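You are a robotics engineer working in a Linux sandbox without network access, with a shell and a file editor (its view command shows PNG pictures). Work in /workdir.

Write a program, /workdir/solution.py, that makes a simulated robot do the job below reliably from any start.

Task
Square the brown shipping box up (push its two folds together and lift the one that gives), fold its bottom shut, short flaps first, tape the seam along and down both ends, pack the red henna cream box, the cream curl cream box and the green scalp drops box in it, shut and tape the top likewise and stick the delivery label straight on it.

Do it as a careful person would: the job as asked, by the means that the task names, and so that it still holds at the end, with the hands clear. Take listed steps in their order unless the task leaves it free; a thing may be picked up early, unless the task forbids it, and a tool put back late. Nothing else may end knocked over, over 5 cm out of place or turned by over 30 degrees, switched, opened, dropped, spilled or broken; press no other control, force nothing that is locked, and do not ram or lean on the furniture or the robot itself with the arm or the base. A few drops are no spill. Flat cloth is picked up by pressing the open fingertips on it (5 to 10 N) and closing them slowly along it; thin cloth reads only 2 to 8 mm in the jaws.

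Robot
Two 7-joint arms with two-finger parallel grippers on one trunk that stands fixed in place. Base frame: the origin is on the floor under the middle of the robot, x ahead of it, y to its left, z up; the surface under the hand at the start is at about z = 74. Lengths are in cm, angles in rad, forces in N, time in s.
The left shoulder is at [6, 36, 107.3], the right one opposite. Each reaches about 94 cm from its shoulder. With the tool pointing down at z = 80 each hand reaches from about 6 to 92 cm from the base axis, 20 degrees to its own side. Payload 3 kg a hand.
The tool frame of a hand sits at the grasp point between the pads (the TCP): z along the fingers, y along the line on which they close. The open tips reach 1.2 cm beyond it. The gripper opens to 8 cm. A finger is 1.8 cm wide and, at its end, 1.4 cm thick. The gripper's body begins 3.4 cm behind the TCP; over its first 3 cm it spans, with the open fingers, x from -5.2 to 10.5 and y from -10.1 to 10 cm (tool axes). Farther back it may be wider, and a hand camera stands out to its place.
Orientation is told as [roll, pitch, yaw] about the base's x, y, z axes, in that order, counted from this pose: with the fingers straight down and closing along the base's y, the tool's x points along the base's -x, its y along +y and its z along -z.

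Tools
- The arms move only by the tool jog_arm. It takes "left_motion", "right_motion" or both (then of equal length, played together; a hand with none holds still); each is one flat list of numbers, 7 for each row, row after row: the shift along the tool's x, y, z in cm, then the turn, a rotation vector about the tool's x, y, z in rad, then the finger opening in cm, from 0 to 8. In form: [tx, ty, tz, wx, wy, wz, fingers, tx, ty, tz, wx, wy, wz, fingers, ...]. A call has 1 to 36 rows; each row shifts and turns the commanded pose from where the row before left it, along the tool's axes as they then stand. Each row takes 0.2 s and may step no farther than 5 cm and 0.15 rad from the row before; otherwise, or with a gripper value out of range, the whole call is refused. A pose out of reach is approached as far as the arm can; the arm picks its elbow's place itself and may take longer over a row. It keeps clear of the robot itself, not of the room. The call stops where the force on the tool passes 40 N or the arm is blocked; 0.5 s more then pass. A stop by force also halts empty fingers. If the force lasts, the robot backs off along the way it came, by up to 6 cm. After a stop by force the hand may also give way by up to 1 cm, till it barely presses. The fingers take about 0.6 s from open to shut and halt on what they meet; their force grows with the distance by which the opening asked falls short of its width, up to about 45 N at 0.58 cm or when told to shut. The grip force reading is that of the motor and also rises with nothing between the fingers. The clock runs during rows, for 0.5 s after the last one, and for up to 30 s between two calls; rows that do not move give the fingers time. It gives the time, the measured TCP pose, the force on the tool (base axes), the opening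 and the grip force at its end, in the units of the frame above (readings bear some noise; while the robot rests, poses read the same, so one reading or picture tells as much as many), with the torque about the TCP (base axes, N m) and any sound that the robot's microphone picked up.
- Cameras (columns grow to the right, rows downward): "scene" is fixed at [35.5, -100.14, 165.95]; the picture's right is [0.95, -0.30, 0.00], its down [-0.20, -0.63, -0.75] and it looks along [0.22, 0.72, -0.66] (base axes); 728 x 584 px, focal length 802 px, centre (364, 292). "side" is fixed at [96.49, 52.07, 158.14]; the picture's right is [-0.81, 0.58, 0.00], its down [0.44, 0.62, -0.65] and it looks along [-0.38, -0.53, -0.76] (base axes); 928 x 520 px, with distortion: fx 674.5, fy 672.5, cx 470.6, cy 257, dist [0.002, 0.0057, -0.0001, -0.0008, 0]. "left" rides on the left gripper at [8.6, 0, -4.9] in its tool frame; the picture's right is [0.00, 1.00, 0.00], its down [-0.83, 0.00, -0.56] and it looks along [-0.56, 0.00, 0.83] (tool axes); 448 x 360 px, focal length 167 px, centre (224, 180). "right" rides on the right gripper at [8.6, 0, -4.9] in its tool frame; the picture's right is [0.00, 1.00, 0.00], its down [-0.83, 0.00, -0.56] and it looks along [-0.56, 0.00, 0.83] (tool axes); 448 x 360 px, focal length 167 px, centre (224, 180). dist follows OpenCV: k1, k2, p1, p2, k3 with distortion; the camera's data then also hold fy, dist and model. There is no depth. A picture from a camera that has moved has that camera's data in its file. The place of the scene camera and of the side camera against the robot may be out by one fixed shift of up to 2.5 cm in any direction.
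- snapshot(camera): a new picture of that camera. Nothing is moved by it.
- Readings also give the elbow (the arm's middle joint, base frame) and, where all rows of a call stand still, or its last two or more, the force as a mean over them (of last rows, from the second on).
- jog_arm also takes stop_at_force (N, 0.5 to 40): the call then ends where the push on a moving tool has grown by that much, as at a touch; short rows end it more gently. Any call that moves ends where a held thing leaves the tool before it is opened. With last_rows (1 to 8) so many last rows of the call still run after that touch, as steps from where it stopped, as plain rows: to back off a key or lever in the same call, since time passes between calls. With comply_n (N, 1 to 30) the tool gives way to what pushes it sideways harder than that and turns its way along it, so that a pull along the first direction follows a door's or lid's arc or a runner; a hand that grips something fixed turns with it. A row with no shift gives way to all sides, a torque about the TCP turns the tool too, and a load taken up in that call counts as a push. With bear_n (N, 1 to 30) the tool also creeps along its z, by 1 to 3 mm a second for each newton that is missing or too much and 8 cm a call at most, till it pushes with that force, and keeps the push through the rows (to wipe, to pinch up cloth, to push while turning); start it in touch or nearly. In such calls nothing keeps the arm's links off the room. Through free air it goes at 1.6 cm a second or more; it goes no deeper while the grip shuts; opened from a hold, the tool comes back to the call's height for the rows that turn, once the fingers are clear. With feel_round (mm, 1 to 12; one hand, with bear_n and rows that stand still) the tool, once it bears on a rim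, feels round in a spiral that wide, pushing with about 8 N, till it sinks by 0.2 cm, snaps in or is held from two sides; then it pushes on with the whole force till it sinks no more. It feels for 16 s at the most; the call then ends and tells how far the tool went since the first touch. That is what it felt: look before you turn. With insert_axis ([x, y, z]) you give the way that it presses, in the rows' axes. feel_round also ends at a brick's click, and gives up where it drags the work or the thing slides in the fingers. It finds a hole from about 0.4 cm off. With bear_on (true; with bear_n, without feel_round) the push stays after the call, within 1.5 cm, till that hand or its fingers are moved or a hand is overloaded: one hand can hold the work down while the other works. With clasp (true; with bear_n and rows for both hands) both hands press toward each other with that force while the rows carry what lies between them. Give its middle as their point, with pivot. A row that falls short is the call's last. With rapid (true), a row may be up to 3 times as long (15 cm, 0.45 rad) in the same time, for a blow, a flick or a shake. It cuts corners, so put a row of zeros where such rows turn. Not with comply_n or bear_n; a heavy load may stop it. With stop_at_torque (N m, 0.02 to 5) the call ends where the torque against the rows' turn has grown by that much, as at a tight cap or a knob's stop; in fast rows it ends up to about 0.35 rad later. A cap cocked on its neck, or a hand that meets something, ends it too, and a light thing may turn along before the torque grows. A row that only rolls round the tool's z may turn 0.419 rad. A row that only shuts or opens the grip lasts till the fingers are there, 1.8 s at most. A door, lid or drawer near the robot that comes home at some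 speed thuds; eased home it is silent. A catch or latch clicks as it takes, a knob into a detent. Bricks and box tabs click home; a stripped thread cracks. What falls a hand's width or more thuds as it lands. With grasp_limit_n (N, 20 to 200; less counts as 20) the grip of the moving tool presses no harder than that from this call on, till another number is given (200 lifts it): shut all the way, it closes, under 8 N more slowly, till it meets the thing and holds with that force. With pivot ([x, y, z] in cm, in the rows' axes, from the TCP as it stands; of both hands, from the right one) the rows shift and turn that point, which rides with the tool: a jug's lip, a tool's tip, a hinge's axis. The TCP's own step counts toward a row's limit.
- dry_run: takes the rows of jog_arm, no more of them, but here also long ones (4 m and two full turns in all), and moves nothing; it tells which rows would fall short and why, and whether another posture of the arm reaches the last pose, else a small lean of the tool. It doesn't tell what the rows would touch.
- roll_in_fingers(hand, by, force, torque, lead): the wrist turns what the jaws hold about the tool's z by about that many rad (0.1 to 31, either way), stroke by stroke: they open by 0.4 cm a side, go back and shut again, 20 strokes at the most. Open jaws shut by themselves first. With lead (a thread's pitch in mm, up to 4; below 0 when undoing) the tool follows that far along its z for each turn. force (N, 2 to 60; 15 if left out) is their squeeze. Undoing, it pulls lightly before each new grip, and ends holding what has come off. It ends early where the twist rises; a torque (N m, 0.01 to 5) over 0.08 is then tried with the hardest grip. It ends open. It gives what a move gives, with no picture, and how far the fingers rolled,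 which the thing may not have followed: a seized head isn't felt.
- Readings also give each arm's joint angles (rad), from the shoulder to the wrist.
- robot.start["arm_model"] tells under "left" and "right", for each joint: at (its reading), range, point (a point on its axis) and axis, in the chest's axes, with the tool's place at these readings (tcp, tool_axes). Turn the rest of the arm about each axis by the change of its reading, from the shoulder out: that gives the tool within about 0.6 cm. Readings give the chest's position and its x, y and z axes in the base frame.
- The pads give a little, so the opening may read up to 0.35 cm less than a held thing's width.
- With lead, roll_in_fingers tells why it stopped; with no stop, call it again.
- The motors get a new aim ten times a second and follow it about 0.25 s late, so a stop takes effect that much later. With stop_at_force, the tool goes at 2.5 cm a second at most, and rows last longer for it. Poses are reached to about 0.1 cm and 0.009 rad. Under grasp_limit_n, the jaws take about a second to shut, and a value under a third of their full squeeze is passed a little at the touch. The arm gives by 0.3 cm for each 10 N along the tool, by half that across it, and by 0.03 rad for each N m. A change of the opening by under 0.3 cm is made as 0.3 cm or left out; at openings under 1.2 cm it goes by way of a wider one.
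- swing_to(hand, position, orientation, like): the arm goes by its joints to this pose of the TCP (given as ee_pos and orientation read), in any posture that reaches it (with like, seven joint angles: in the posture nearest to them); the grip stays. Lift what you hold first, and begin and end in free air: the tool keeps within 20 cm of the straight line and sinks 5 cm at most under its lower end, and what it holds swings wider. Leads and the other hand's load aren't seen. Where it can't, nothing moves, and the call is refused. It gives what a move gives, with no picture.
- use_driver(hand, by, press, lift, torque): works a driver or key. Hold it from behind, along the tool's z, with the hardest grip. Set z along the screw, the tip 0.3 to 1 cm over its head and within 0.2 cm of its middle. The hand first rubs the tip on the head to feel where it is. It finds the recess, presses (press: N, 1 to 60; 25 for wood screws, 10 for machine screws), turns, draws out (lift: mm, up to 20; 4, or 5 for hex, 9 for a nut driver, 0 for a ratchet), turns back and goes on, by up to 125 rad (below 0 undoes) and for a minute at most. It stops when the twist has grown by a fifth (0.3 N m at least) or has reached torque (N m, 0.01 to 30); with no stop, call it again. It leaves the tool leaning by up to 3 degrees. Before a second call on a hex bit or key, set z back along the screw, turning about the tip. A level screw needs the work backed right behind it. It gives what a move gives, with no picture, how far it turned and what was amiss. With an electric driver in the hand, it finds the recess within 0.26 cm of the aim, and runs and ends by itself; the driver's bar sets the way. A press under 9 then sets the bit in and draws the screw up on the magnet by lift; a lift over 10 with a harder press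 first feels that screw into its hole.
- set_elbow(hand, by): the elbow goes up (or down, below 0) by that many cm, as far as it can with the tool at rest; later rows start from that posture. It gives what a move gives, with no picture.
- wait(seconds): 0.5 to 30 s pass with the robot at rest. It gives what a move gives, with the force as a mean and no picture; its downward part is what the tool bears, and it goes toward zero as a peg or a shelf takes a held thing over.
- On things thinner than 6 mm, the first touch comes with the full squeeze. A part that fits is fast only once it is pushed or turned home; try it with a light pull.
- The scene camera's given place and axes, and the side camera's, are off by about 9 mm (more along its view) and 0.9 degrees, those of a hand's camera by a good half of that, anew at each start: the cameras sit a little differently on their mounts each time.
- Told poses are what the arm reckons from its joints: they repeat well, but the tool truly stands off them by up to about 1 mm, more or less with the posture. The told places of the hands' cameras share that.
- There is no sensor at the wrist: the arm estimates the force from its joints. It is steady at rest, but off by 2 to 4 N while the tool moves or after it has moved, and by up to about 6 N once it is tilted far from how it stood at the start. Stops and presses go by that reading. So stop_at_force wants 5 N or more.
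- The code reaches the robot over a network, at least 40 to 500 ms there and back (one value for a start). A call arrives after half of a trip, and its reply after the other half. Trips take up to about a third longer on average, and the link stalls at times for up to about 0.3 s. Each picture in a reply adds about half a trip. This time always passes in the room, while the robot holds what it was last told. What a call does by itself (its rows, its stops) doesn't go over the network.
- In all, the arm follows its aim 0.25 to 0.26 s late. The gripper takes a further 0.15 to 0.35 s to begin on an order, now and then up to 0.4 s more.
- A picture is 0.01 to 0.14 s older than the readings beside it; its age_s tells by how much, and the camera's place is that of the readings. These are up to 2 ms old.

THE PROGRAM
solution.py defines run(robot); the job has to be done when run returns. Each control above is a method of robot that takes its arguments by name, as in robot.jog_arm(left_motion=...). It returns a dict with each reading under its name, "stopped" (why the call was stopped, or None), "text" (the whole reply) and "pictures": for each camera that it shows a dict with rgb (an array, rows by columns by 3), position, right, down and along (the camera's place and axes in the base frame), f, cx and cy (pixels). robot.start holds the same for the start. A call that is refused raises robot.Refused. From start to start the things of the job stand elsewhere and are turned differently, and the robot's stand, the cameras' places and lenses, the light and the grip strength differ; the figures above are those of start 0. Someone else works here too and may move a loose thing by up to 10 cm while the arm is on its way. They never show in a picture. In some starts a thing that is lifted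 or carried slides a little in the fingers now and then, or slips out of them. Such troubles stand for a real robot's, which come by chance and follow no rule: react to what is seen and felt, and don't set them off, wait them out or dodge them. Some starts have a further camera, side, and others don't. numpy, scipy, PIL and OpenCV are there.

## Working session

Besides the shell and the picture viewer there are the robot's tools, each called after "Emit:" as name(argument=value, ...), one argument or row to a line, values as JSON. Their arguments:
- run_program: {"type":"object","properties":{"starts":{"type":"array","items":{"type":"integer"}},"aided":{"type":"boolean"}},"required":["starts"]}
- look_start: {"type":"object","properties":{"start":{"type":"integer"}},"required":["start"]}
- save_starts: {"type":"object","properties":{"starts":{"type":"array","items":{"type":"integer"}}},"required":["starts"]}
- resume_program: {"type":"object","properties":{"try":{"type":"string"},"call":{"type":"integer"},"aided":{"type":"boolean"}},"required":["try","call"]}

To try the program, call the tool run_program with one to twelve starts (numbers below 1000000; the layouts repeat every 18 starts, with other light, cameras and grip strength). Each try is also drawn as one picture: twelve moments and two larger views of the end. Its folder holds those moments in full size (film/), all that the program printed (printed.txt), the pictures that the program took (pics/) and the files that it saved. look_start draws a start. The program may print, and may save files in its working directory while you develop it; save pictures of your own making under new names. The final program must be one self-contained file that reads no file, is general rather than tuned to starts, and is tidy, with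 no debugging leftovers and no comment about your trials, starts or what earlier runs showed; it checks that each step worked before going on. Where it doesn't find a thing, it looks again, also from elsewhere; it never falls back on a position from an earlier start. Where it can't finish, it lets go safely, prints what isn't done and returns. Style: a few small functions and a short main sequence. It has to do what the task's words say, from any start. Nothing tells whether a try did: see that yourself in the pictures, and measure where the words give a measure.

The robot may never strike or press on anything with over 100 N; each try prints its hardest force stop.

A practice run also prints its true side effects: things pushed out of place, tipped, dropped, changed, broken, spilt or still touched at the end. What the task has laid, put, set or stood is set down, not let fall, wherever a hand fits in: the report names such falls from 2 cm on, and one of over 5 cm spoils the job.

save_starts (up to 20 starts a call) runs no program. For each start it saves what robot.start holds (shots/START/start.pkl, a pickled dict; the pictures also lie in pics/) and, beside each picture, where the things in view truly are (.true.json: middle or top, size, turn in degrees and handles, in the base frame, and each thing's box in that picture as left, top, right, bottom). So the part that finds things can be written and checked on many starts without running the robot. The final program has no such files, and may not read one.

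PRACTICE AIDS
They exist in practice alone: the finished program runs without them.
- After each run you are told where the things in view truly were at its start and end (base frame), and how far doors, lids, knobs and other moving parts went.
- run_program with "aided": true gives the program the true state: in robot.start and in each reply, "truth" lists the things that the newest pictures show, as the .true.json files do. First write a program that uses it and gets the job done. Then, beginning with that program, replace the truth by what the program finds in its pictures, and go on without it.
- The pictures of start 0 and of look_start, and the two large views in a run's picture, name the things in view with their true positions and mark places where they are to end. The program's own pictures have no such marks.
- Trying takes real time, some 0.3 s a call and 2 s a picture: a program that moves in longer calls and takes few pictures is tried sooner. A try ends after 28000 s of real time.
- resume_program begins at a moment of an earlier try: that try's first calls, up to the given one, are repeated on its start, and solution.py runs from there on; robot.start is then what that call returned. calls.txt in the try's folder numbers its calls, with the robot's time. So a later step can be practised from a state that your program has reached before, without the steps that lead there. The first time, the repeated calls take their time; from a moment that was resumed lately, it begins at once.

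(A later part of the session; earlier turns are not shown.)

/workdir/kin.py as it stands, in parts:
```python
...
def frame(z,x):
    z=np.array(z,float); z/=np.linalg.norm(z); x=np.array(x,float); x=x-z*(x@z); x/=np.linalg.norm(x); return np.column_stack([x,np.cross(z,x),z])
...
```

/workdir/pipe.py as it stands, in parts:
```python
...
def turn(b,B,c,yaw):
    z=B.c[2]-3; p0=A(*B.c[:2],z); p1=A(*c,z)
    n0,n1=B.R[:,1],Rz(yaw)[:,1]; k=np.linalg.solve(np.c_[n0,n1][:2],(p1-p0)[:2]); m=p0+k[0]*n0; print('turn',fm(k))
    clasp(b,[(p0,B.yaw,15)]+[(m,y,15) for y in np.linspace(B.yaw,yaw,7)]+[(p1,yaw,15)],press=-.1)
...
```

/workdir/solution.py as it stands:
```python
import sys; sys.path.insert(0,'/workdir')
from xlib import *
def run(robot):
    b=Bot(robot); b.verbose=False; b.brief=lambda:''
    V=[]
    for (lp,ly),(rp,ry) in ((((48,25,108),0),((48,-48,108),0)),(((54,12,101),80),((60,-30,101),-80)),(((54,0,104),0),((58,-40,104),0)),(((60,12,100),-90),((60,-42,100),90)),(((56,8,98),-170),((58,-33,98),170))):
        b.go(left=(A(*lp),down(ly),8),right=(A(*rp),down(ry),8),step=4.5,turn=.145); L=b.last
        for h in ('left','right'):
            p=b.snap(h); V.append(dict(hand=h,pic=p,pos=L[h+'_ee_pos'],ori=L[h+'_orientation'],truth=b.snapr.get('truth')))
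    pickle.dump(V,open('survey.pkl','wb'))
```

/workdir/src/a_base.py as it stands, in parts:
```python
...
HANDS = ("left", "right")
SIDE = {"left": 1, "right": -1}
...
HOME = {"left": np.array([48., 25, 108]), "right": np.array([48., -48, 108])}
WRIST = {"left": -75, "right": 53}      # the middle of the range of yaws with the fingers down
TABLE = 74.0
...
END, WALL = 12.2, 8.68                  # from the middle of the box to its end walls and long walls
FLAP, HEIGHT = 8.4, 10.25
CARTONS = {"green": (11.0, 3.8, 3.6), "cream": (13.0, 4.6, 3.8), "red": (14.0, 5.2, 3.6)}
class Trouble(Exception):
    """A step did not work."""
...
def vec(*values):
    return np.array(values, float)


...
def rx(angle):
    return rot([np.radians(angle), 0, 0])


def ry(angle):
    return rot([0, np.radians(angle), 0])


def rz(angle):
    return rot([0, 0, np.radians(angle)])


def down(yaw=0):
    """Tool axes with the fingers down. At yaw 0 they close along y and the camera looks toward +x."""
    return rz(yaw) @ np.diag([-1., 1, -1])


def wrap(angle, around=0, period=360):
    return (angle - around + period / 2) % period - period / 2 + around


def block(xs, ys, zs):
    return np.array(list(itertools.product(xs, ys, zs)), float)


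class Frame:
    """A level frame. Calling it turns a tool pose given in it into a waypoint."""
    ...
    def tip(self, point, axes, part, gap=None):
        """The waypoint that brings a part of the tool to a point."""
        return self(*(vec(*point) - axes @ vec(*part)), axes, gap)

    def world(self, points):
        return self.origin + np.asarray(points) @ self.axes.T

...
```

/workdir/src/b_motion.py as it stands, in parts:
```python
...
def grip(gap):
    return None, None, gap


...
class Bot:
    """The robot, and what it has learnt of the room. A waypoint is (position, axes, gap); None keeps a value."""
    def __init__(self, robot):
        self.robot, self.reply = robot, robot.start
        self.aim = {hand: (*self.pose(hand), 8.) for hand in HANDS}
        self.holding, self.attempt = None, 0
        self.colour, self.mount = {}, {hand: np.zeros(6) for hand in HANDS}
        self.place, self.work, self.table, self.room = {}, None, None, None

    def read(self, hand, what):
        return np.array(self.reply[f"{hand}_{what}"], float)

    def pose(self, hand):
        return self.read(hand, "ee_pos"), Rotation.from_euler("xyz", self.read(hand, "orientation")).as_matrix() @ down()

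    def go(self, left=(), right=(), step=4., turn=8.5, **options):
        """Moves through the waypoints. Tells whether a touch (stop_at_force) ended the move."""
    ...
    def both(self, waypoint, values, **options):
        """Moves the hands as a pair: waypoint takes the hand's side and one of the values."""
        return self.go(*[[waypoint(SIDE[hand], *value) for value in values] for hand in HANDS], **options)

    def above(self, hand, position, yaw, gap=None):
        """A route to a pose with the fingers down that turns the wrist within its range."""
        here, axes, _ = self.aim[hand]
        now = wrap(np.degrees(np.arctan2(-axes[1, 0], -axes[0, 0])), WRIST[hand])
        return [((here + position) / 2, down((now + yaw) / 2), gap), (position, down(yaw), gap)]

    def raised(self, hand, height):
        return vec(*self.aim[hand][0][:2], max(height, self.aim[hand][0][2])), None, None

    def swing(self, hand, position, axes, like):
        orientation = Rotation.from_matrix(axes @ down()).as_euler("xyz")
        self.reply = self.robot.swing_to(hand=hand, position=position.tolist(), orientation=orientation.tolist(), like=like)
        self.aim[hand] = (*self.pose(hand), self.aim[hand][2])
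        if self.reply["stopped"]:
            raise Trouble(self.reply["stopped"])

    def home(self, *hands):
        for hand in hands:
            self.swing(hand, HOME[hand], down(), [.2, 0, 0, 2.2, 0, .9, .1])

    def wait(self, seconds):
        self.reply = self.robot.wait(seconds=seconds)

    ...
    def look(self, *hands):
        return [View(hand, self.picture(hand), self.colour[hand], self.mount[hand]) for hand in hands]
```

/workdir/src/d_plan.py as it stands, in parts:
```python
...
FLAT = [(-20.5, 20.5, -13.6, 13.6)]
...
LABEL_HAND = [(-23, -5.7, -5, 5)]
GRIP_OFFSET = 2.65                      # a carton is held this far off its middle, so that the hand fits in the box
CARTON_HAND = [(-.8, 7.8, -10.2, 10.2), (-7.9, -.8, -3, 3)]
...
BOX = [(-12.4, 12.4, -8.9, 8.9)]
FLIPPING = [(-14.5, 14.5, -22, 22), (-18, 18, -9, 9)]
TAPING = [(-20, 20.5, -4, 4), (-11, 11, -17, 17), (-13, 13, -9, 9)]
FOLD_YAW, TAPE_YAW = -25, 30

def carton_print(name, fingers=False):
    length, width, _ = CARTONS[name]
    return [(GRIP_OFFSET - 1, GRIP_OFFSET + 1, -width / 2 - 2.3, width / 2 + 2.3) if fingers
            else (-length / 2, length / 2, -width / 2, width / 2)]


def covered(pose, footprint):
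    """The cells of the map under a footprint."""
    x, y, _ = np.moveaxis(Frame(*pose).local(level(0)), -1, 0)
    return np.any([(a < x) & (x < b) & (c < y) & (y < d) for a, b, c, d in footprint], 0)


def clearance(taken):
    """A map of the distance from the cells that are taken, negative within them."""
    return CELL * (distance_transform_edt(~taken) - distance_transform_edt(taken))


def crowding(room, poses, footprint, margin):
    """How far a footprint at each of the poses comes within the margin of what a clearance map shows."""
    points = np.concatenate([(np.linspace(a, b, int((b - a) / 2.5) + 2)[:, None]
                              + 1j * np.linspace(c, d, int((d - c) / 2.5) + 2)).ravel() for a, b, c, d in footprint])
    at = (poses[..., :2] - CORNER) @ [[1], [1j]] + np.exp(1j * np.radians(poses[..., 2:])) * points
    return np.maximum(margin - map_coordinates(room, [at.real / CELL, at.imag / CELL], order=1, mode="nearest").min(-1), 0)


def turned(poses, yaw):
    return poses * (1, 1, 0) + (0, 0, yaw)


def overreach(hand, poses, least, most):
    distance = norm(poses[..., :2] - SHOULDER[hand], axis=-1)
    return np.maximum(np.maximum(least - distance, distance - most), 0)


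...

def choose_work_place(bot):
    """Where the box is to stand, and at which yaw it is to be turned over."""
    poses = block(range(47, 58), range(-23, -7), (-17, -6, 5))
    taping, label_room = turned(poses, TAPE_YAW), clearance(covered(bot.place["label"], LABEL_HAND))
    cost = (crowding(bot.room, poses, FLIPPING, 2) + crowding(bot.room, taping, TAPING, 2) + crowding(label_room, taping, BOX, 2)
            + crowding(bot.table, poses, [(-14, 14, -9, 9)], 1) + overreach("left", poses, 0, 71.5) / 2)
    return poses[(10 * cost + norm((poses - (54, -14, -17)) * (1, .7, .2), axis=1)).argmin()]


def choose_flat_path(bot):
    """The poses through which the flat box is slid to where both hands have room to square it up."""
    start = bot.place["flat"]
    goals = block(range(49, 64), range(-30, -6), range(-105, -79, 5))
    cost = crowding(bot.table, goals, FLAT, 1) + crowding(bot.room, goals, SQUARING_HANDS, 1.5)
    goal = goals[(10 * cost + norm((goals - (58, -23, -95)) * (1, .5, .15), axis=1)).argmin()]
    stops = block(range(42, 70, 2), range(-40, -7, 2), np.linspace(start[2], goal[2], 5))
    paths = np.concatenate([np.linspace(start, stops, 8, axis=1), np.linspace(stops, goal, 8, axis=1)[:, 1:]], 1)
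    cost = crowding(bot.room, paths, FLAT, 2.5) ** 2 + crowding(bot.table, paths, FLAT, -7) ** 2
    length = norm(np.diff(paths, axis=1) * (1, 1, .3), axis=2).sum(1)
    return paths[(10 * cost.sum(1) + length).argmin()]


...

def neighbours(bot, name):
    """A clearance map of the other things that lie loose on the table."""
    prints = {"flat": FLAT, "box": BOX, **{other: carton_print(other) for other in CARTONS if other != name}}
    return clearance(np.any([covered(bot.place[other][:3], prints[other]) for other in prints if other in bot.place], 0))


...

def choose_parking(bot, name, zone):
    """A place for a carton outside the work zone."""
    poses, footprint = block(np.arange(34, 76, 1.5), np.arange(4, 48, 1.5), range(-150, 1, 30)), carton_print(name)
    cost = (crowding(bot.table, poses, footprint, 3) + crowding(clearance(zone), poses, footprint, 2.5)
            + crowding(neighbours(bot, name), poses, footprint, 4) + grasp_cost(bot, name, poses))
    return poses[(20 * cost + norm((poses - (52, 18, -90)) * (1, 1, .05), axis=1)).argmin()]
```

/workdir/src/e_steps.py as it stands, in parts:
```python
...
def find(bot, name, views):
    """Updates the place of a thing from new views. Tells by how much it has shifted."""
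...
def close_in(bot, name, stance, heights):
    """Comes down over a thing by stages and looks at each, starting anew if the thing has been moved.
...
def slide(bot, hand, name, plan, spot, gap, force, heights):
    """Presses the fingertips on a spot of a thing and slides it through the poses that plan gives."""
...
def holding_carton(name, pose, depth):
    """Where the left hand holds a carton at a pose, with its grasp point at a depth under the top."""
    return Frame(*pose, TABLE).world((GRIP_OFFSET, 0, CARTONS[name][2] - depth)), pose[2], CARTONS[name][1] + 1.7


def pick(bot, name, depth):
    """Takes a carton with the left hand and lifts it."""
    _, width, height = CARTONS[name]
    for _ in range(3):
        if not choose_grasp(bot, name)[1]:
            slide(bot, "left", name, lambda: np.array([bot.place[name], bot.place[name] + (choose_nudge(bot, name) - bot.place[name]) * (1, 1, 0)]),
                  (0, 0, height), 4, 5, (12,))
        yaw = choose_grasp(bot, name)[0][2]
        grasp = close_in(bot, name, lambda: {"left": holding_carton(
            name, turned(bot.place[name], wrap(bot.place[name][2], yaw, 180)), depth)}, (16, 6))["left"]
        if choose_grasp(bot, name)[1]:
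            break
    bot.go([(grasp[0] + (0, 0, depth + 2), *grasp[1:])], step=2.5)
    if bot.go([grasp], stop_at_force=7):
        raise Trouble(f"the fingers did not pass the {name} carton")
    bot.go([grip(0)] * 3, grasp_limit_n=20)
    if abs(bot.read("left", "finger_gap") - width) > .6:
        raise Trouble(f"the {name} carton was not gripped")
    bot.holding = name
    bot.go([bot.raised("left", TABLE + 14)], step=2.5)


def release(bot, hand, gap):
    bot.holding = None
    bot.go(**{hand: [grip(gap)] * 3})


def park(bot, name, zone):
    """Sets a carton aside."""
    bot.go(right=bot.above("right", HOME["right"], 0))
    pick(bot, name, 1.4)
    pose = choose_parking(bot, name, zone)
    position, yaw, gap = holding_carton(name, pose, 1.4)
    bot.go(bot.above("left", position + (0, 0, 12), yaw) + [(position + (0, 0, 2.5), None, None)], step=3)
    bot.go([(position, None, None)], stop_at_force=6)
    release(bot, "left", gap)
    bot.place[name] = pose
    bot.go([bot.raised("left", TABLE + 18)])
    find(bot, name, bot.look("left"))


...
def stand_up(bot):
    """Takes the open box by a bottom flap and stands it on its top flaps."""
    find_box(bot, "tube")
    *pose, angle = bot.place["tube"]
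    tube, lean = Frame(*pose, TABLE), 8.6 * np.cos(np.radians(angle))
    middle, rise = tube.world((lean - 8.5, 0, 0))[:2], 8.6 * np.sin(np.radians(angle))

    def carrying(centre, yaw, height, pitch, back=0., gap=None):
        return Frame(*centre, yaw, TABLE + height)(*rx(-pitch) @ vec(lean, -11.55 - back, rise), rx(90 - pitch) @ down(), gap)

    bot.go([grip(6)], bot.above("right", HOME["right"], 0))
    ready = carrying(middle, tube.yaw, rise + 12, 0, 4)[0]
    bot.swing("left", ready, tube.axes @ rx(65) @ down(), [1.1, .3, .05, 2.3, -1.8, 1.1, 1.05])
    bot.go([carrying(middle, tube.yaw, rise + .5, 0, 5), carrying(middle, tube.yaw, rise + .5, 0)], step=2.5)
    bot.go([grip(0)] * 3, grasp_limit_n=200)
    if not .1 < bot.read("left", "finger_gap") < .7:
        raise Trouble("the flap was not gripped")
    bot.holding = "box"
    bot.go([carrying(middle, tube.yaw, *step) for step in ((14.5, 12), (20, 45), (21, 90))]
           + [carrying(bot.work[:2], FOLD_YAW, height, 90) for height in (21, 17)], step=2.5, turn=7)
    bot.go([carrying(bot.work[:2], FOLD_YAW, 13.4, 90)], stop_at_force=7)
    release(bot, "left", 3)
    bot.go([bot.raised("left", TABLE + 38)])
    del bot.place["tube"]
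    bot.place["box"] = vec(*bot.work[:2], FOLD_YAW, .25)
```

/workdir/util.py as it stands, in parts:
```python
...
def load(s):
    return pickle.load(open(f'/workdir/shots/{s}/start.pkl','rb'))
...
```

View /workdir/v/a.png

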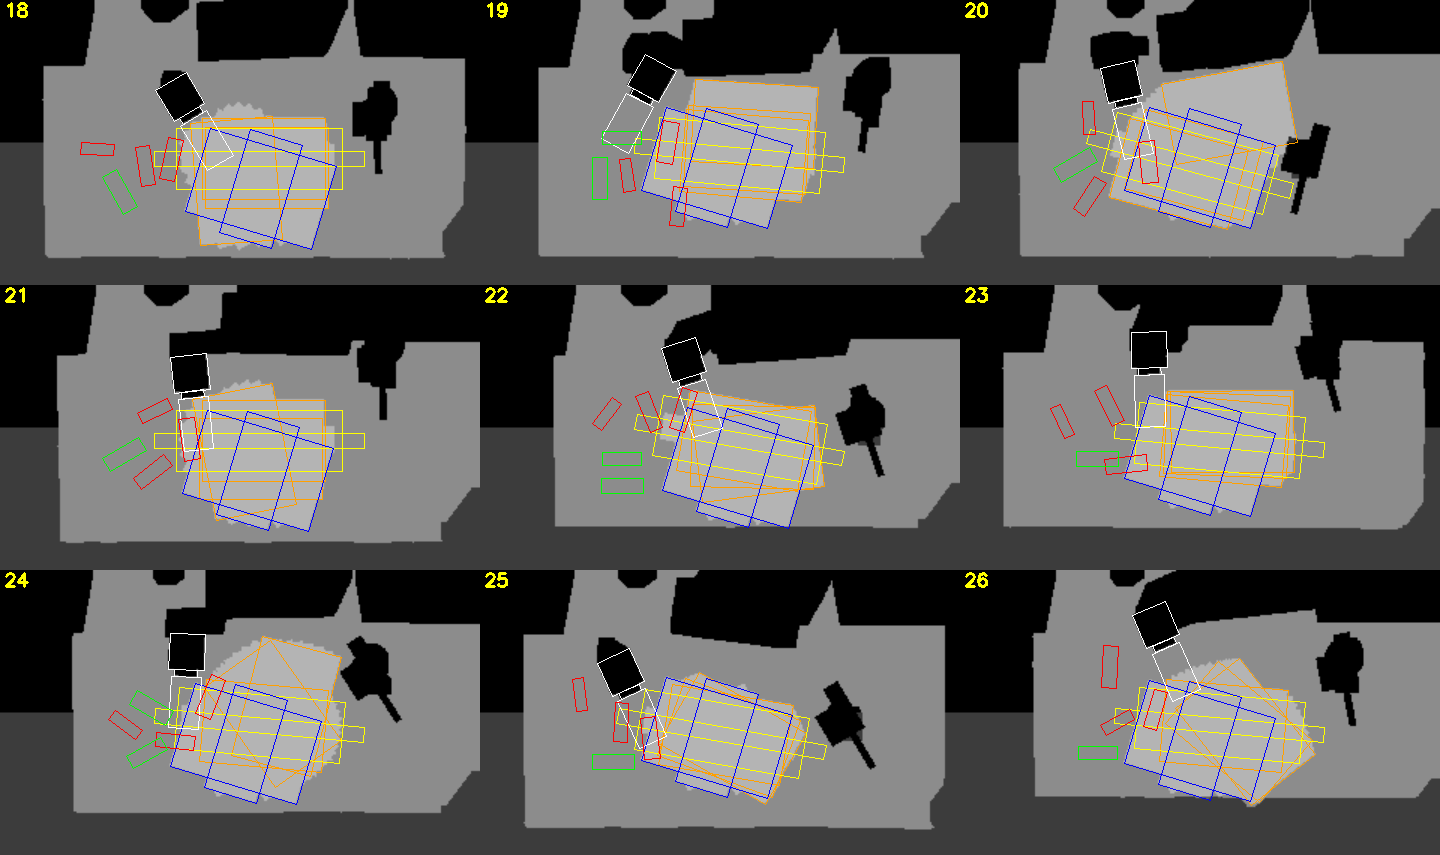

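```bash
cd /workdir && python3 - <<'E'
p='/workdir/src/d_plan.py'; s=open(p).read()
a=s.index('def choose_work_place'); b=s.index('def choose_flat_path')
s=s[:a]+'''def choose_work_place(bot):
    """Where the box is to stand, and at which yaw it is to be turned over."""
    poses = block(range(47, 58), range(-23, -7), (PACK_YAW, -8, 4))
    cost = (crowding(bot.room, poses, FLIPPING, 2) + crowding(bot.room, turned(poses, TAPE_YAW), TAPING, 2)
            + crowding(bot.table, poses, [(-14, 14, -9, 9)], 1) + overreach("left", poses, 0, 71.5) / 2)
    return poses[(10 * cost + norm((poses - (54, -14, PACK_YAW)) * (1, .7, .2), axis=1)).argmin()]


def choose_label_place(bot):
    """Where the shut box leaves room for the hand that takes the label."""
    poses = block(range(46, 58), range(-28, -9), range(-40, -14, 5))
    room = np.minimum(bot.table, clearance(covered(bot.place["label"], LABEL_HAND)))
    cost = crowding(room, poses, BOX, 2.5) + crowding(bot.room, poses, [(-11, 11, -17, 17)], 2)
    return poses[(10 * cost + norm((poses - turned(bot.work, -25)) * (1, 1, .2), axis=1)).argmin()]


'''+s[b:]
s=s.replace("FOLD_YAW, TAPE_YAW = -25, 30","FOLD_YAW, TAPE_YAW, PACK_YAW = -25, 30, -19")
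a=s.index('def neighbours'); b=s.index('def choose_parking')
s=s[:a]+'''def neighbours(bot, name, flat=True):
    """A clearance map of the other things that lie loose on the table."""
    prints = {"box": BOX, **{other: carton_print(other) for other in CARTONS}, **({"flat": FLAT} if flat else {})}
    others = [covered(bot.place[other][:3], prints[other]) for other in prints if other != name and other in bot.place]
    return clearance(np.any(others, 0))


def grasp_cost(bot, name, poses, margin=0):
    """How badly the left hand fits round a carton at poses whose yaw is the hand's."""
    return (crowding(bot.room, poses, CARTON_HAND, margin + .6)
            + crowding(neighbours(bot, name, False), poses, carton_print(name, True), margin)
            + np.maximum(abs(poses[:, 2] - WRIST["left"]) - 125, 0) / 5 + overreach("left", poses, 37, 78))


def choose_grasp(bot, name):
    """The carton's pose with the yaw that the hand is to take, and whether the hand fits there."""
    poses = np.array([turned(bot.place[name], wrap(bot.place[name][2] + half, WRIST["left"])) for half in (0, 180)])
    cost = grasp_cost(bot, name, poses)
    best = (cost + abs(poses[:, 2] - WRIST["left"]) / 1000).argmin()
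    return poses[best], cost[best] < .3


def choose_nudge(bot, name):
    """A short slide that takes a carton to where the hand fits round it."""
    start, shifts = bot.place[name], block(range(-12, 13), range(-12, 13), (0,))
    paths = np.linspace(start, start + shifts, 8, axis=1)
    cost = (crowding(np.minimum(bot.table, neighbours(bot, name)), paths, carton_print(name), .5).sum(1)
            + grasp_cost(bot, name, choose_grasp(bot, name)[0] + shifts, 1.5))
    return paths[(5 * cost + norm(shifts, axis=1)).argmin()]


'''+s[b:]
s=s.replace("+ grasp_cost(bot, name, poses))\n    return poses[(20","+ grasp_cost(bot, name, poses, 1))\n    return poses[(20")
open(p,'w').write(s)
p='/workdir/src/e_steps.py'; s=open(p).read()
a=s.index('            slide(bot, "left", name, lambda'); b=s.index('        yaw = choose_grasp')
s=s[:a]+'''            slide(bot, "left", name, lambda: choose_nudge(bot, name), (0, 0, height), 4, 6, (14, 6))\n'''+s[b:]
s=s.replace("pick(bot, name, 1.4)","pick(bot, name, .9)").replace("holding_carton(name, pose, 1.4)","holding_carton(name, pose, .9)")
s=s.replace('''    bot.place["box"] = vec(*bot.work[:2], FOLD_YAW, .25)
''','''    bot.place["box"], bot.rim = vec(*bot.work[:2], FOLD_YAW, .25), TABLE + FLAP + HEIGHT
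''')
open(p,'w').write(s)
p='/workdir/src/b_motion.py'; s=open(p).read()
s=s.replace("self.place, self.work, self.table, self.room = {}, None, None, None","self.place, self.work, self.table, self.room, self.rim = {}, None, None, None, None")
open(p,'w').write(s)
E
cat > src/f_box.py <<'E'


# ---------------------------------------------------------------- folding and moving the standing box

def watch(bot, centre, height):
    """Views of a place from both sides."""
    bot.go(*[[bot.raised(hand, height - 4)] for hand in HANDS])
    bot.go(*[bot.above(hand, vec(centre[0] - 3, centre[1] + 21.5 * SIDE[hand], height), -83 * SIDE[hand])[:1]
             + [(vec(centre[0] - 3, centre[1] + 21.5 * SIDE[hand], height), rz(-83 * SIDE[hand]) @ ry(-22) @ down(), 8)]
             for hand in HANDS])
    return bot.look(*HANDS)


def find_box(bot, state):
    name = "tube" if state == "tube" else "box"
    centre = Frame(*bot.place[name][:3]).world((-8.5 * (state == "tube"), 0, 0))
    views = watch(bot, centre, (TABLE + 18 if state == "tube" else bot.rim) + 18.5)
    measure_box(bot, name, state, views)
    return None if state == "tube" else Frame(*bot.place["box"][:3], bot.rim)


def fold_short_flaps(bot):
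    """Each hand bends a short flap well past level, so that it stays down."""
    box = find_box(bot, "open")
    skew = bot.place["box"][3]

    def tucking(side, inward, height, shear=0., gap=8):
        stagger = 2.6 * skew * np.clip(1.2 - inward / 5, 0, 1)
        return box(-side * (END + 5.52 - inward + stagger), -side * (2.6 - 4 * skew * shear), height,
                   ry(-8 * side) @ down(-90 * side), gap)

    bot.both(tucking, [(-1.5, 12.5), (-1.5, 5.75)])
    bot.both(tucking, [(.3, 5.75), (2.6, 5), (4.3, 3.85, .1), (5.5, 2.55, .3), (6.1, 1.45, .5), (6.3, .75, .7), (6.3, 0, .7),
                       (6.3, -1.35, .4), (6.3, -2.6)], step=.7)
    bot.both(tucking, [(6.3, -2.6, 0, gap) for gap in np.linspace(7, 2.6, 6)])
    bot.wait(2)
    bot.both(tucking, [(6.3, -2.6, 0, 6), (6.3, 3.5), (3, 12.5)])


def fold_long_flaps(bot):
    """The hands press both long flaps down at once, so that the box stays in place."""
    box = find_box(bot, "tucked")

    def pressing(side, inward, height):
        return box.tip((0, side * (WALL - inward), height), rx(-35 * side) @ down(-90 * side), (-.9, 0, 1.2), 8)

    bot.both(pressing, [(-7, 12), (-2.5, 7)])
    if bot.both(pressing, [(.3, 7), (3, 6.3), (4.7, 5), (5.5, 3), (5.7, 1.8)], step=1, stop_at_force=20):
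        raise Trouble("the long flaps jammed")
    bot.both(pressing, [(5.7, 1.25)], step=.5)
    bot.wait(3)
    bot.both(pressing, [(4, 4), (0, 8), (-6, 10)])


def shift_box(bot, goal, state):
    """Takes the box between the fingertips and slides it to a goal.

    The fingers slip along the walls, so it is moved across its length, turned, and moved across again.
    """
    def clasping(side, x, y, yaw, out=-.1, lift=0.):
        return Frame(x, y, yaw, bot.rim).tip((0, side * (8.85 + out), lift - 3), ry(15) @ rx(-47 * side) @ down(-90 * side),
                                             (-.9, 0, 1.2), 5)

    start = bot.place["box"][:3]
    across = np.c_[rz(start[2])[:2, 1], rz(goal[2])[:2, 1]]
    first, last = np.linalg.solve(across.T @ across + .02 * np.eye(2), across.T @ (goal - start)[:2])
    pivot = start[:2] + first * across[:, 0]
    end = vec(*pivot + last * across[:, 1], goal[2])
    bot.both(clasping, [(*start, 9, 12), (*start, 3.5, 3), (*start, 2)])
    bot.both(clasping, [start], step=.5)
    bot.both(clasping, [(*pivot, yaw) for yaw in np.linspace(start[2], goal[2], 7)] + [end], step=2, turn=6)
    bot.both(clasping, [(*end, 2.5), (*end, 5, 6), (*end, 9, 12)])
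    bot.place["box"][:3] = end


def bring_box(bot, goal, state, within=(3, 5)):
    """Looks at the box and shifts it till it stands at the goal. Gives its frame."""
    for _ in range(4):
        box = find_box(bot, state)
        if norm(box.origin[:2] - goal[:2]) < within[0] and abs(box.yaw - goal[2]) < within[1]:
            return box
        shift_box(bot, goal, state)
    raise Trouble("the box could not be brought into place")


def roll(bot, grasp, yaw, corners, goal):
    """Clasps the long walls at a point and rolls the box over its end by a quarter turn. Gives the point's new place."""
    def clasping(side, point, angle, out=-.45):
        return Frame(*point[:2], yaw, point[2]).tip((0, side * (8.85 + out), 0), ry(angle - 90) @ rx(-73 * side) @ down(90 * side),
                                                    (.9, 0, 1.2), 5)

    def carried(angle, gap):
        return vec(*grasp[:2] + (goal - grasp[:2]) * angle / 90, TABLE + gap - (corners @ ry(angle).T)[:, 2].min()), angle

    end = carried(90, 0)[0]
    bot.both(clasping, [(grasp + (0, 0, 3), 0, 4), (grasp, 0, 1.5)])
    bot.both(clasping, [(grasp, 0)], step=.5)
    bot.both(clasping, [carried(angle, 1.5) for angle in range(0, 91, 15)], step=2, turn=6)
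    bot.both(clasping, [(end, 90)], step=.5)
    bot.both(clasping, [(end, 90, 2), (end + (0, 0, 5), 90, 4)])
    return end


def turn_over(bot):
    """Stands the box on its taped bottom by two quarter turns."""
    box = bring_box(bot, bot.work, "shut")
    grasp, shift = box.world((0, 0, -5.05)), 2.5 * box.axes[:, 0]
    for hand, like in zip(HANDS, ([0, .7, .4, 2.1, 1.9, 1.1, -1], [-.3, .5, .1, 2.3, 1.7, 1.4, -1])):
        side = SIDE[hand]
        bot.swing(hand, *box.tip((0, side * 17, 7), ry(-60) @ rx(-73 * side) @ down(90 * side), (.9, 0, 1.2))[:2], like)
    grasp = roll(bot, grasp, box.yaw, block((-12.4, 12.4), (0,), (5.4, -13.6)), bot.work[:2] + shift[:2])
    roll(bot, grasp - shift, box.yaw, block((7.9, -11.1), (0,), (-12.4, 12.4)), bot.work[:2])
    bot.go(*[[(bot.aim[hand][0] + (0, 8 * SIDE[hand], 10), None, 8)] for hand in HANDS])
    bot.home(*HANDS)
    bot.place["box"], bot.rim = vec(*bot.work[:2], box.yaw, 0), TABLE + HEIGHT


# ---------------------------------------------------------------- taping

ROLLER = vec(-19.5, -3.4, 0)            # in the tool frame, with the gun in the hand


def take_gun(bot):
    def stance():
        return {"right": (vec(*bot.place["gun"][:2], TABLE + 2.9), wrap(bot.place["gun"][2], WRIST["right"]), 6)}

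    grasp = close_in(bot, "gun", stance, (22, 9))["right"]
    bot.go(right=[(grasp[0] + (0, 0, 3.5), *grasp[1:])], step=2.5)
    if bot.go(right=[grasp], stop_at_force=8):
        raise Trouble("the fingers did not pass the tape gun's handle")
    bot.go(right=[grip(0)] * 3, grasp_limit_n=200)
    if not 1.7 < bot.read("right", "finger_gap") < 2.6:
        raise Trouble("the tape gun was not gripped")
    bot.holding = "gun"
    note(bot, "gun", bot.look("right"))
    bot.go(right=[bot.raised("right", TABLE + 14)], step=2.5)


def put_gun_back(bot):
    place, yaw = vec(*bot.place["gun"][:2], TABLE + 2.9), bot.place["gun"][2]
    bot.go(right=[(vec(58, -52, 104), down(), None), (place + (0, 0, 12), down(yaw), None), (place + (0, 0, 3), None, None)])
    bot.go(right=[(place, None, None)], stop_at_force=8)
    release(bot, "right", 6)
    bot.go(right=[bot.raised("right", TABLE + 22)])


def tape(bot):
    """The left hand holds the flaps shut while the gun runs up the far end, along the seam and down the near end."""
    def rolling(*steps):
        return [box.tip((x, y, z), ry(-lean) @ ry(-90) @ rx(-90) @ rz(0) @ np.eye(3), ROLLER)
                for x, z, lean, y in ((*step, 0)[:4] for step in steps)]

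    box = bring_box(bot, turned(bot.work, TAPE_YAW), "ajar")
    bot.home(*HANDS)
    take_gun(bot)
    bot.go([box(-9, 10, 14, ry(-8) @ down(), 8), box(-9, 0, 12), box(-9, 0, 7)], [(vec(58, -52, 104), down(), None)])
    bot.go([box(-9, 0, .9)], step=1)
    bot.go(right=rolling((0, 0, 15, -24), (8, 4, 20, -10), (15.5, 3, 18), (15, -4.4, 3)), step=3, turn=7)
    note(bot, "gun", bot.look("right"))
    bot.go(right=rolling((12.1, -4.4, 0)), step=.7)
    bot.go(right=rolling((12.1, 1, 0), (11.7, 1.4, 3), (10, 1.4, 5), (2.5, 1.4, 5)), step=1)
    aside = rx(-17) @ down(-90)
    bot.go([box(-9, 0, 5), box(-9, 12, 8, rx(-15) @ down(-45)), box(-2, 10, 5, aside), box(-1, 7.6, 2.5)])
    bot.go([box(-1, 7.6, .95)], step=.5)
    bot.go(right=rolling((-6, 1.4, 8), (-12.4, 1.4, 8), (-13, 1.15, 10), (-13.2, .7, 18), (-13.1, .2, 32), (-12.8, -.3, 48),
                         (-12.6, -1.2, 60), (-12.5, -4.4, 60)), step=1, turn=7)
    bot.go(right=rolling((-14, -4.4, 57), (-16, -4.4, 50), (-18, -4.4, 43), (-19, -2.5, 35), (-19, 3, 20)), step=1, turn=7)
    note(bot, "gun", bot.look("right"))
    bot.go([box(-1, 10, 8), box(-1, 20, 16)], rolling((-10, 3, 15, -22)), step=3)
    put_gun_back(bot)
    check_tape(bot, box)


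def check_tape(bot, box):
    bot.go([box(-12, 8, 16, down(-45)), box(-22, 2, 8, down(-30))])
    note(bot, "tape", bot.look("left"))
    bot.go([box(-12, 8, 16, down(-45)), box(-2, 16, 16, down(-90))], [box(10, -22, 12, down(60)), box(18, -7, 8, down(135))])
    note(bot, "tape", bot.look("right"))
    bot.go(right=[box(10, -22, 12, down(60))])


# ---------------------------------------------------------------- packing and labelling

# Where each carton goes: along the box, its roll, and the height of what it is laid on, from the rim.
SLOTS = {"green": (-3.1, 14, -9.75), "cream": (2.1, -4, -9.2), "red": (0, 0, -6)}


def pack_carton(bot, name):
    """Lays a carton across the box, between the short flaps' reach."""
    (_, width, height), (x, roll_angle, floor), depth = CARTONS[name], SLOTS[name], .5
    box = bring_box(bot, turned(bot.work, PACK_YAW), "open")
    bot.go(right=bot.above("right", HOME["right"], 0))
    pick(bot, name, depth)
    tilted, level_axes = ry(roll_angle) @ down(-90), down(-90)
    middle = vec(x, 0, floor + (height * tilted[2, 2] * -1 + width * abs(tilted[2, 1])) / 2)
    x, y, z = middle + tilted @ vec(-GRIP_OFFSET, 0, depth - height / 2)
    bot.go([bot.raised("left", bot.rim + 15)])
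    bot.go(bot.above("left", box.world((0, y, 15)), box.yaw - 90) + [box(0, y, 7)])
    bot.go([box(0, y, 2), box(.6 * x, y, z + 4.5, tilted), box(x, y, z + 2.5)], step=1.5)
    bot.go([box(x, y, z)], stop_at_force=7)
    if bot.aim["left"][0][2] > bot.rim + z + 2:
        raise Trouble(f"the {name} carton did not go in")
    release(bot, "left", width + .9)
    del bot.place[name]
    bot.go([box(.8 * x, y, z + 3.5), box(0, y, 3, level_axes), box(0, y, 13)], step=1.5)
    note(bot, "packed", bot.look("left"))


def take_label(bot):
    """Pinches the end of the label that overhangs the feeder and lifts it off."""
    def pinching(x, height, gap=None):
        return Frame(*bot.place["label"], TABLE + 7.5).tip((x - 5.7, 0, height), ry(-50) @ down(-90), (0, 0, 1.2), gap)

    bot.go([Frame(*bot.place["label"], TABLE + 7.5)(-12, -4, 18, down(-90), 4)], bot.above("right", HOME["right"], 0))
    for _ in range(3):
        bot.go([pinching(-1, 9)])
        if find(bot, "label", bot.look("left")) < 1:
            break
    bot.go([pinching(-1, .3), pinching(1.7, .3)], step=1.5)
    bot.go([pinching(1.7, .5, 2), pinching(1.7, .9, 0), grip(0), grip(0)], grasp_limit_n=200)
    bot.go([pinching(1.7, 3), pinching(1.7, 8), pinching(0, 15)], step=1)
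    note(bot, "label", bot.look("left"))


def stick_label(bot):
    """Lays the label along one half of the top, far end first, and rubs it on."""
    def laying(x, height, pitch, gap=None):
        return box.tip((x, LABEL_Y, height + .3), ry(pitch - 90) @ down(-90), (0, 0, 1.2), gap)

    box = bring_box(bot, choose_label_place(bot), "shut")
    take_label(bot)
    bot.go([laying(-1, 14, 50), laying(-.9, 8, 35)], step=3)
    bot.go([laying(*step) for step in ((-.8, 6.8, 36), (-1.9, 5.5, 45), (-2.6, 4, 52), (-3, 2.4, 58), (-3.2, 2, 64))], step=.7)
    bot.go([grip(2)] * 5)
    bot.go([laying(-5.5, 2.3, 64), laying(-8, 4, 64), laying(-10, 8, 64)], step=1)
    bot.go([box(0, LABEL_Y, 9, down(), 3.5)])
    note(bot, "label", bot.look("left"))
    for x in (0, 2.3, 4.6, -2.3, -4.6):
        bot.go([box(x, LABEL_Y, 2.3)])
        bot.go([box(x, LABEL_Y, .3)], stop_at_force=7)
        bot.go([box(x, LABEL_Y, 2.8)])
    find_box(bot, "shut")


LABEL_Y = -4.1
E
sed -i 's/ry(-lean) @ ry(-90) @ rx(-90) @ rz(0) @ np.eye(3)/ry(-lean - 90) @ rx(-90)/' src/f_box.py
cat > src/g_main.py <<'E'


# ---------------------------------------------------------------- the job

def let_go(bot):
    """Sets down what is held and takes the hands clear."""
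    bot.holding = None
    bot.go(*[[grip(8)] * 3 + [bot.raised(hand, TABLE + 32)] for hand in HANDS], step=2)
    bot.home(*HANDS)


STEPS = [("finding the things", survey), ("making room", make_room), ("squaring up", square_up), ("standing the box", stand_up),
         ("the short bottom flaps", fold_short_flaps), ("the long bottom flaps", fold_long_flaps), ("taping the bottom", tape),
         ("turning the box over", turn_over),
         *[(f"packing the {name} carton", lambda bot, name=name: pack_carton(bot, name)) for name in SLOTS],
         ("the short top flaps", fold_short_flaps), ("the long top flaps", fold_long_flaps), ("taping the top", tape),
         ("the label", stick_label)]


def run(robot):
    bot = Bot(robot)
    for number, (_, step) in enumerate(STEPS):
        step(bot)
E
cat > dev.py <<'E'


# ================= dev harness
import pickle, os, time, traceback, json
CFG = %CFG%
LOG = open('log.txt', 'a', buffering=1); TRUTH = {}; NOTES = []; N = [0]; BOT = [None]
def fm(v, n=1): return ','.join(('%.*f' % (n, x)).replace('-0.0', '0').replace('0.0', '0') if abs(x) < 0.05 else '%.*f' % (n, x) for x in np.atleast_1d(v))
def log(*a): print(*a, file=LOG)
def brief(T):
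    o = {}
    for n, t in T.items():
        if 'now' in t:
            k = ''.join(w[0] for w in n.split()[1:])
            if k == 'bw': o['W'] = 180 - t['now']
            elif k[1] == 'w': o['W'] = t['now']
            elif abs(t['now']) > 1.5 and not (k[1] == 'b' and abs(t['now'] - 90) < 1): o[k[:2]] = t['now']
    s = ' '.join('%s=%.0f' % kv for kv in sorted(o.items()))
    if 'box' in T: b = T['box']; s += f" B {fm(b['centre'])} y{b['yaw']:.0f} t{b['tilt']}"
    return s
class Spy:
    def __init__(s, r): s.r, s.start, s.Refused, s.lastb, s.seen = r, r.start, r.Refused, '', []
    def __getattr__(s, name):
        def call(**kw):
            R = getattr(s.r, name)(**kw); N[0] += 1
            T = {t['name'].replace('brown shipping box', 'box'): t for t in R.get('truth') or []}
            for t in T.values(): t['n'] = N[0]
            TRUTH.update(T)
            fr = [f for f in traceback.extract_stack()[:-1] if f.name not in ('go', 'both', 'look', 'picture', '<listcomp>', 'swing', 'home', 'wait', 'release')][-1]
            t = f"#{N[0]} {fr.name}:{fr.lineno} {name[:4]} {kw.get('camera', '')}"
            if 'left_ee_pos' in R:
                for h in HANDS:
                    if h + '_motion' in kw or kw.get('hand') == h:
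                        t += f" |{h[0]} {fm(R[h + '_ee_pos'])} e {fm(np.array(R[h + '_ee_pos']) - BOT[0].aim[h][0]) if name == 'jog_arm' else ''} F {fm(R[h + '_force'], 0)} g{R[h + '_finger_gap']:.1f}"
                        if CFG.get('q') or 'out of reach' in R['text']: t += ' q' + fm(R[h + '_joint angles'])
                ex = [l for l in R['text'].split('\n') if not l.startswith(('t:', 'left_', 'right_', 'chest', 'stops so far')) and l not in s.seen and not (l.startswith('hardest') and s.seen.append(l))]
                if ex: t += ' !! ' + ' '.join(ex).replace('the force on the tool', 'F').split('; the commanded')[0][:260]
            b = brief(T)
            if b and b != s.lastb: t += ' || ' + b; s.lastb = b
            log(t); return R
        return call
def true_pose(name):
    T = TRUTH
    try:
        if name == 'flat':
            a, b = [vec(*T[k]['centre'][:2]) for k in ('box left wall', 'box back wall')]; d = (b - a) / norm(b - a)
            return vec(*a + 12 * d, np.degrees(np.arctan2(d[1], d[0])))
        if name == 'gun':
            g = T['red tape gun']; return vec(*(vec(*g['centre']) + rz(g['yaw']) @ vec(-5.36, -1.67, 0))[:2], g['yaw'])
        if name in ('box', 'tube'):
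            f, k = vec(*T['box']['centre']), vec(*T['box back wall']['centre']); W = 180 - T['box back wall']['now']; y = T['box']['yaw']
            if name == 'tube': return vec(*(f + rz(y) @ vec(8.5, 0, 0))[:2], y, W)
            y = wrap(y, 0, 180); d = (k - f) @ rz(y)
            return vec(*(f + k)[:2] / 2, y, d[0] / d[1])
        t = T[dict(red='red henna cream box', cream='cream curl cream box', green='green scalp drops box', label='delivery label')[name]]
        return vec(*t['centre'][:2], t['yaw'] + 90)
    except KeyError: return None
def err(name, p):
    t = true_pose(name)
    return '' if t is None else 'err ' + fm([*(p - t)[:2], wrap(p[2] - t[2], 0, 180), *(p[3:len(t)] - t[3:])], 2)
_View = View
class View(_View):
    def __init__(s, hand, picture, table, mount): _View.__init__(s, hand, picture, table, mount); s.raw = (hand, picture, table, mount.copy())
def note(bot, tag, views):
    pickle.dump(dict(tag=tag, n=N[0], views=[v.raw for v in views], truth=dict(TRUTH), place={k: np.array(v) for k, v in bot.place.items()}, rim=bot.rim,
                     aim=dict(bot.aim), pose={h: bot.pose(h) for h in HANDS}, true={k: true_pose(k) for k in ('box', 'tube', 'gun', 'label')}), open('n%03d_%s.pkl' % (N[0], tag), 'wb'))
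_fit = fit
def fit(views, models, guesses, *a, **k):
    t = time.process_time(); P, Q = _fit(views, models, guesses, *a, **k)
    for m, p, q in zip(models, P, Q):
        n = [k for k in MODELS if MODELS[k] is m]
        log('    fit', *n, fm(p), 'q%.2f' % q, err(n[0], p) if n else '', 't%.1f' % (time.process_time() - t))
    if k.get('calibrate'): note(BOT[0], 'survey', views)
    return P, Q
if 'measure_box' not in globals() or CFG.get('truth'):
    def measure_box(bot, name, state, views):
        if min(TRUTH.get(k, {}).get('n', 0) for k in ('box', 'box back wall')) < N[0] - 1:
            for cam in ('side', 'scene'):
                try: bot.robot.snapshot(camera=cam)
                except bot.robot.Refused: pass
        note(bot, 'box_' + state, views); bot.place[name] = true_pose(name); log('    TRUE', state, fm(bot.place[name], 2))
def run(robot):
    bot = BOT[0] = Bot(Spy(robot)) if 'left_ee_pos' in robot.start else None
    first = 0
    if CFG.get('resume') and robot.start.get('t', 1) > 0:
        d, first = CFG['resume']; bot = BOT[0] = Bot.__new__(Bot)
        state, N[0], T = pickle.load(open(f'/workdir/runs/{d}/state{first}.pkl', 'rb')); bot.__dict__.update(state); bot.robot = Spy(robot); TRUTH.update(T)
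    for k in range(first, CFG.get('last', len(STEPS) - 1) + 1):
        pickle.dump(({a: b for a, b in bot.__dict__.items() if a != 'robot'}, N[0], TRUTH), open(f'state{k}.pkl', 'wb'))
        log(f"== {k} {STEPS[k][0]} call {N[0]} t {bot.reply['t']:.0f}")
        try: (attempt if 'attempt' in globals() and not CFG.get('once') else lambda b, s: s(b))(bot, STEPS[k][1])
        except Exception as e:
            log(traceback.format_exc()); print('FAILED', k, STEPS[k][0], 'call', N[0], repr(e)[:150])
            for c in ('scene', 'side'):
                try: bot.robot.snapshot(camera=c)
                except Exception: pass
            return
        if k == 0: log('    work', fm(bot.work))
    print('done', N[0], bot.reply['t'])
E
cat > build.sh <<'E'
#!/bin/bash
# build.sh            -> final solution ; build.sh "dict(...)" -> with dev harness
cd /workdir; cat src/*.py > solution.py
if [ -n "$1" ]; then python3 - "$1" <<'P'
import sys
open('/workdir/solution.py','a').write(open('/workdir/dev.py').read().replace('%CFG%',sys.argv[1]))
P
fi
cd /tmp && python3 -c "exec(open('/workdir/solution.py').read())" && wc -l /workdir/solution.py
E
chmod +x build.sh; ./build.sh "dict(last=3)"; python3 - <<'E'
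exec(open('/workdir/src/a_base.py').read())
print((ry(-90)@rx(-90)).round(2))
E
```

```text
1109 /workdir/solution.py
[[ 0.  1. -0.]
 [ 0.  0.  1.]
 [ 1. -0.  0.]]
```

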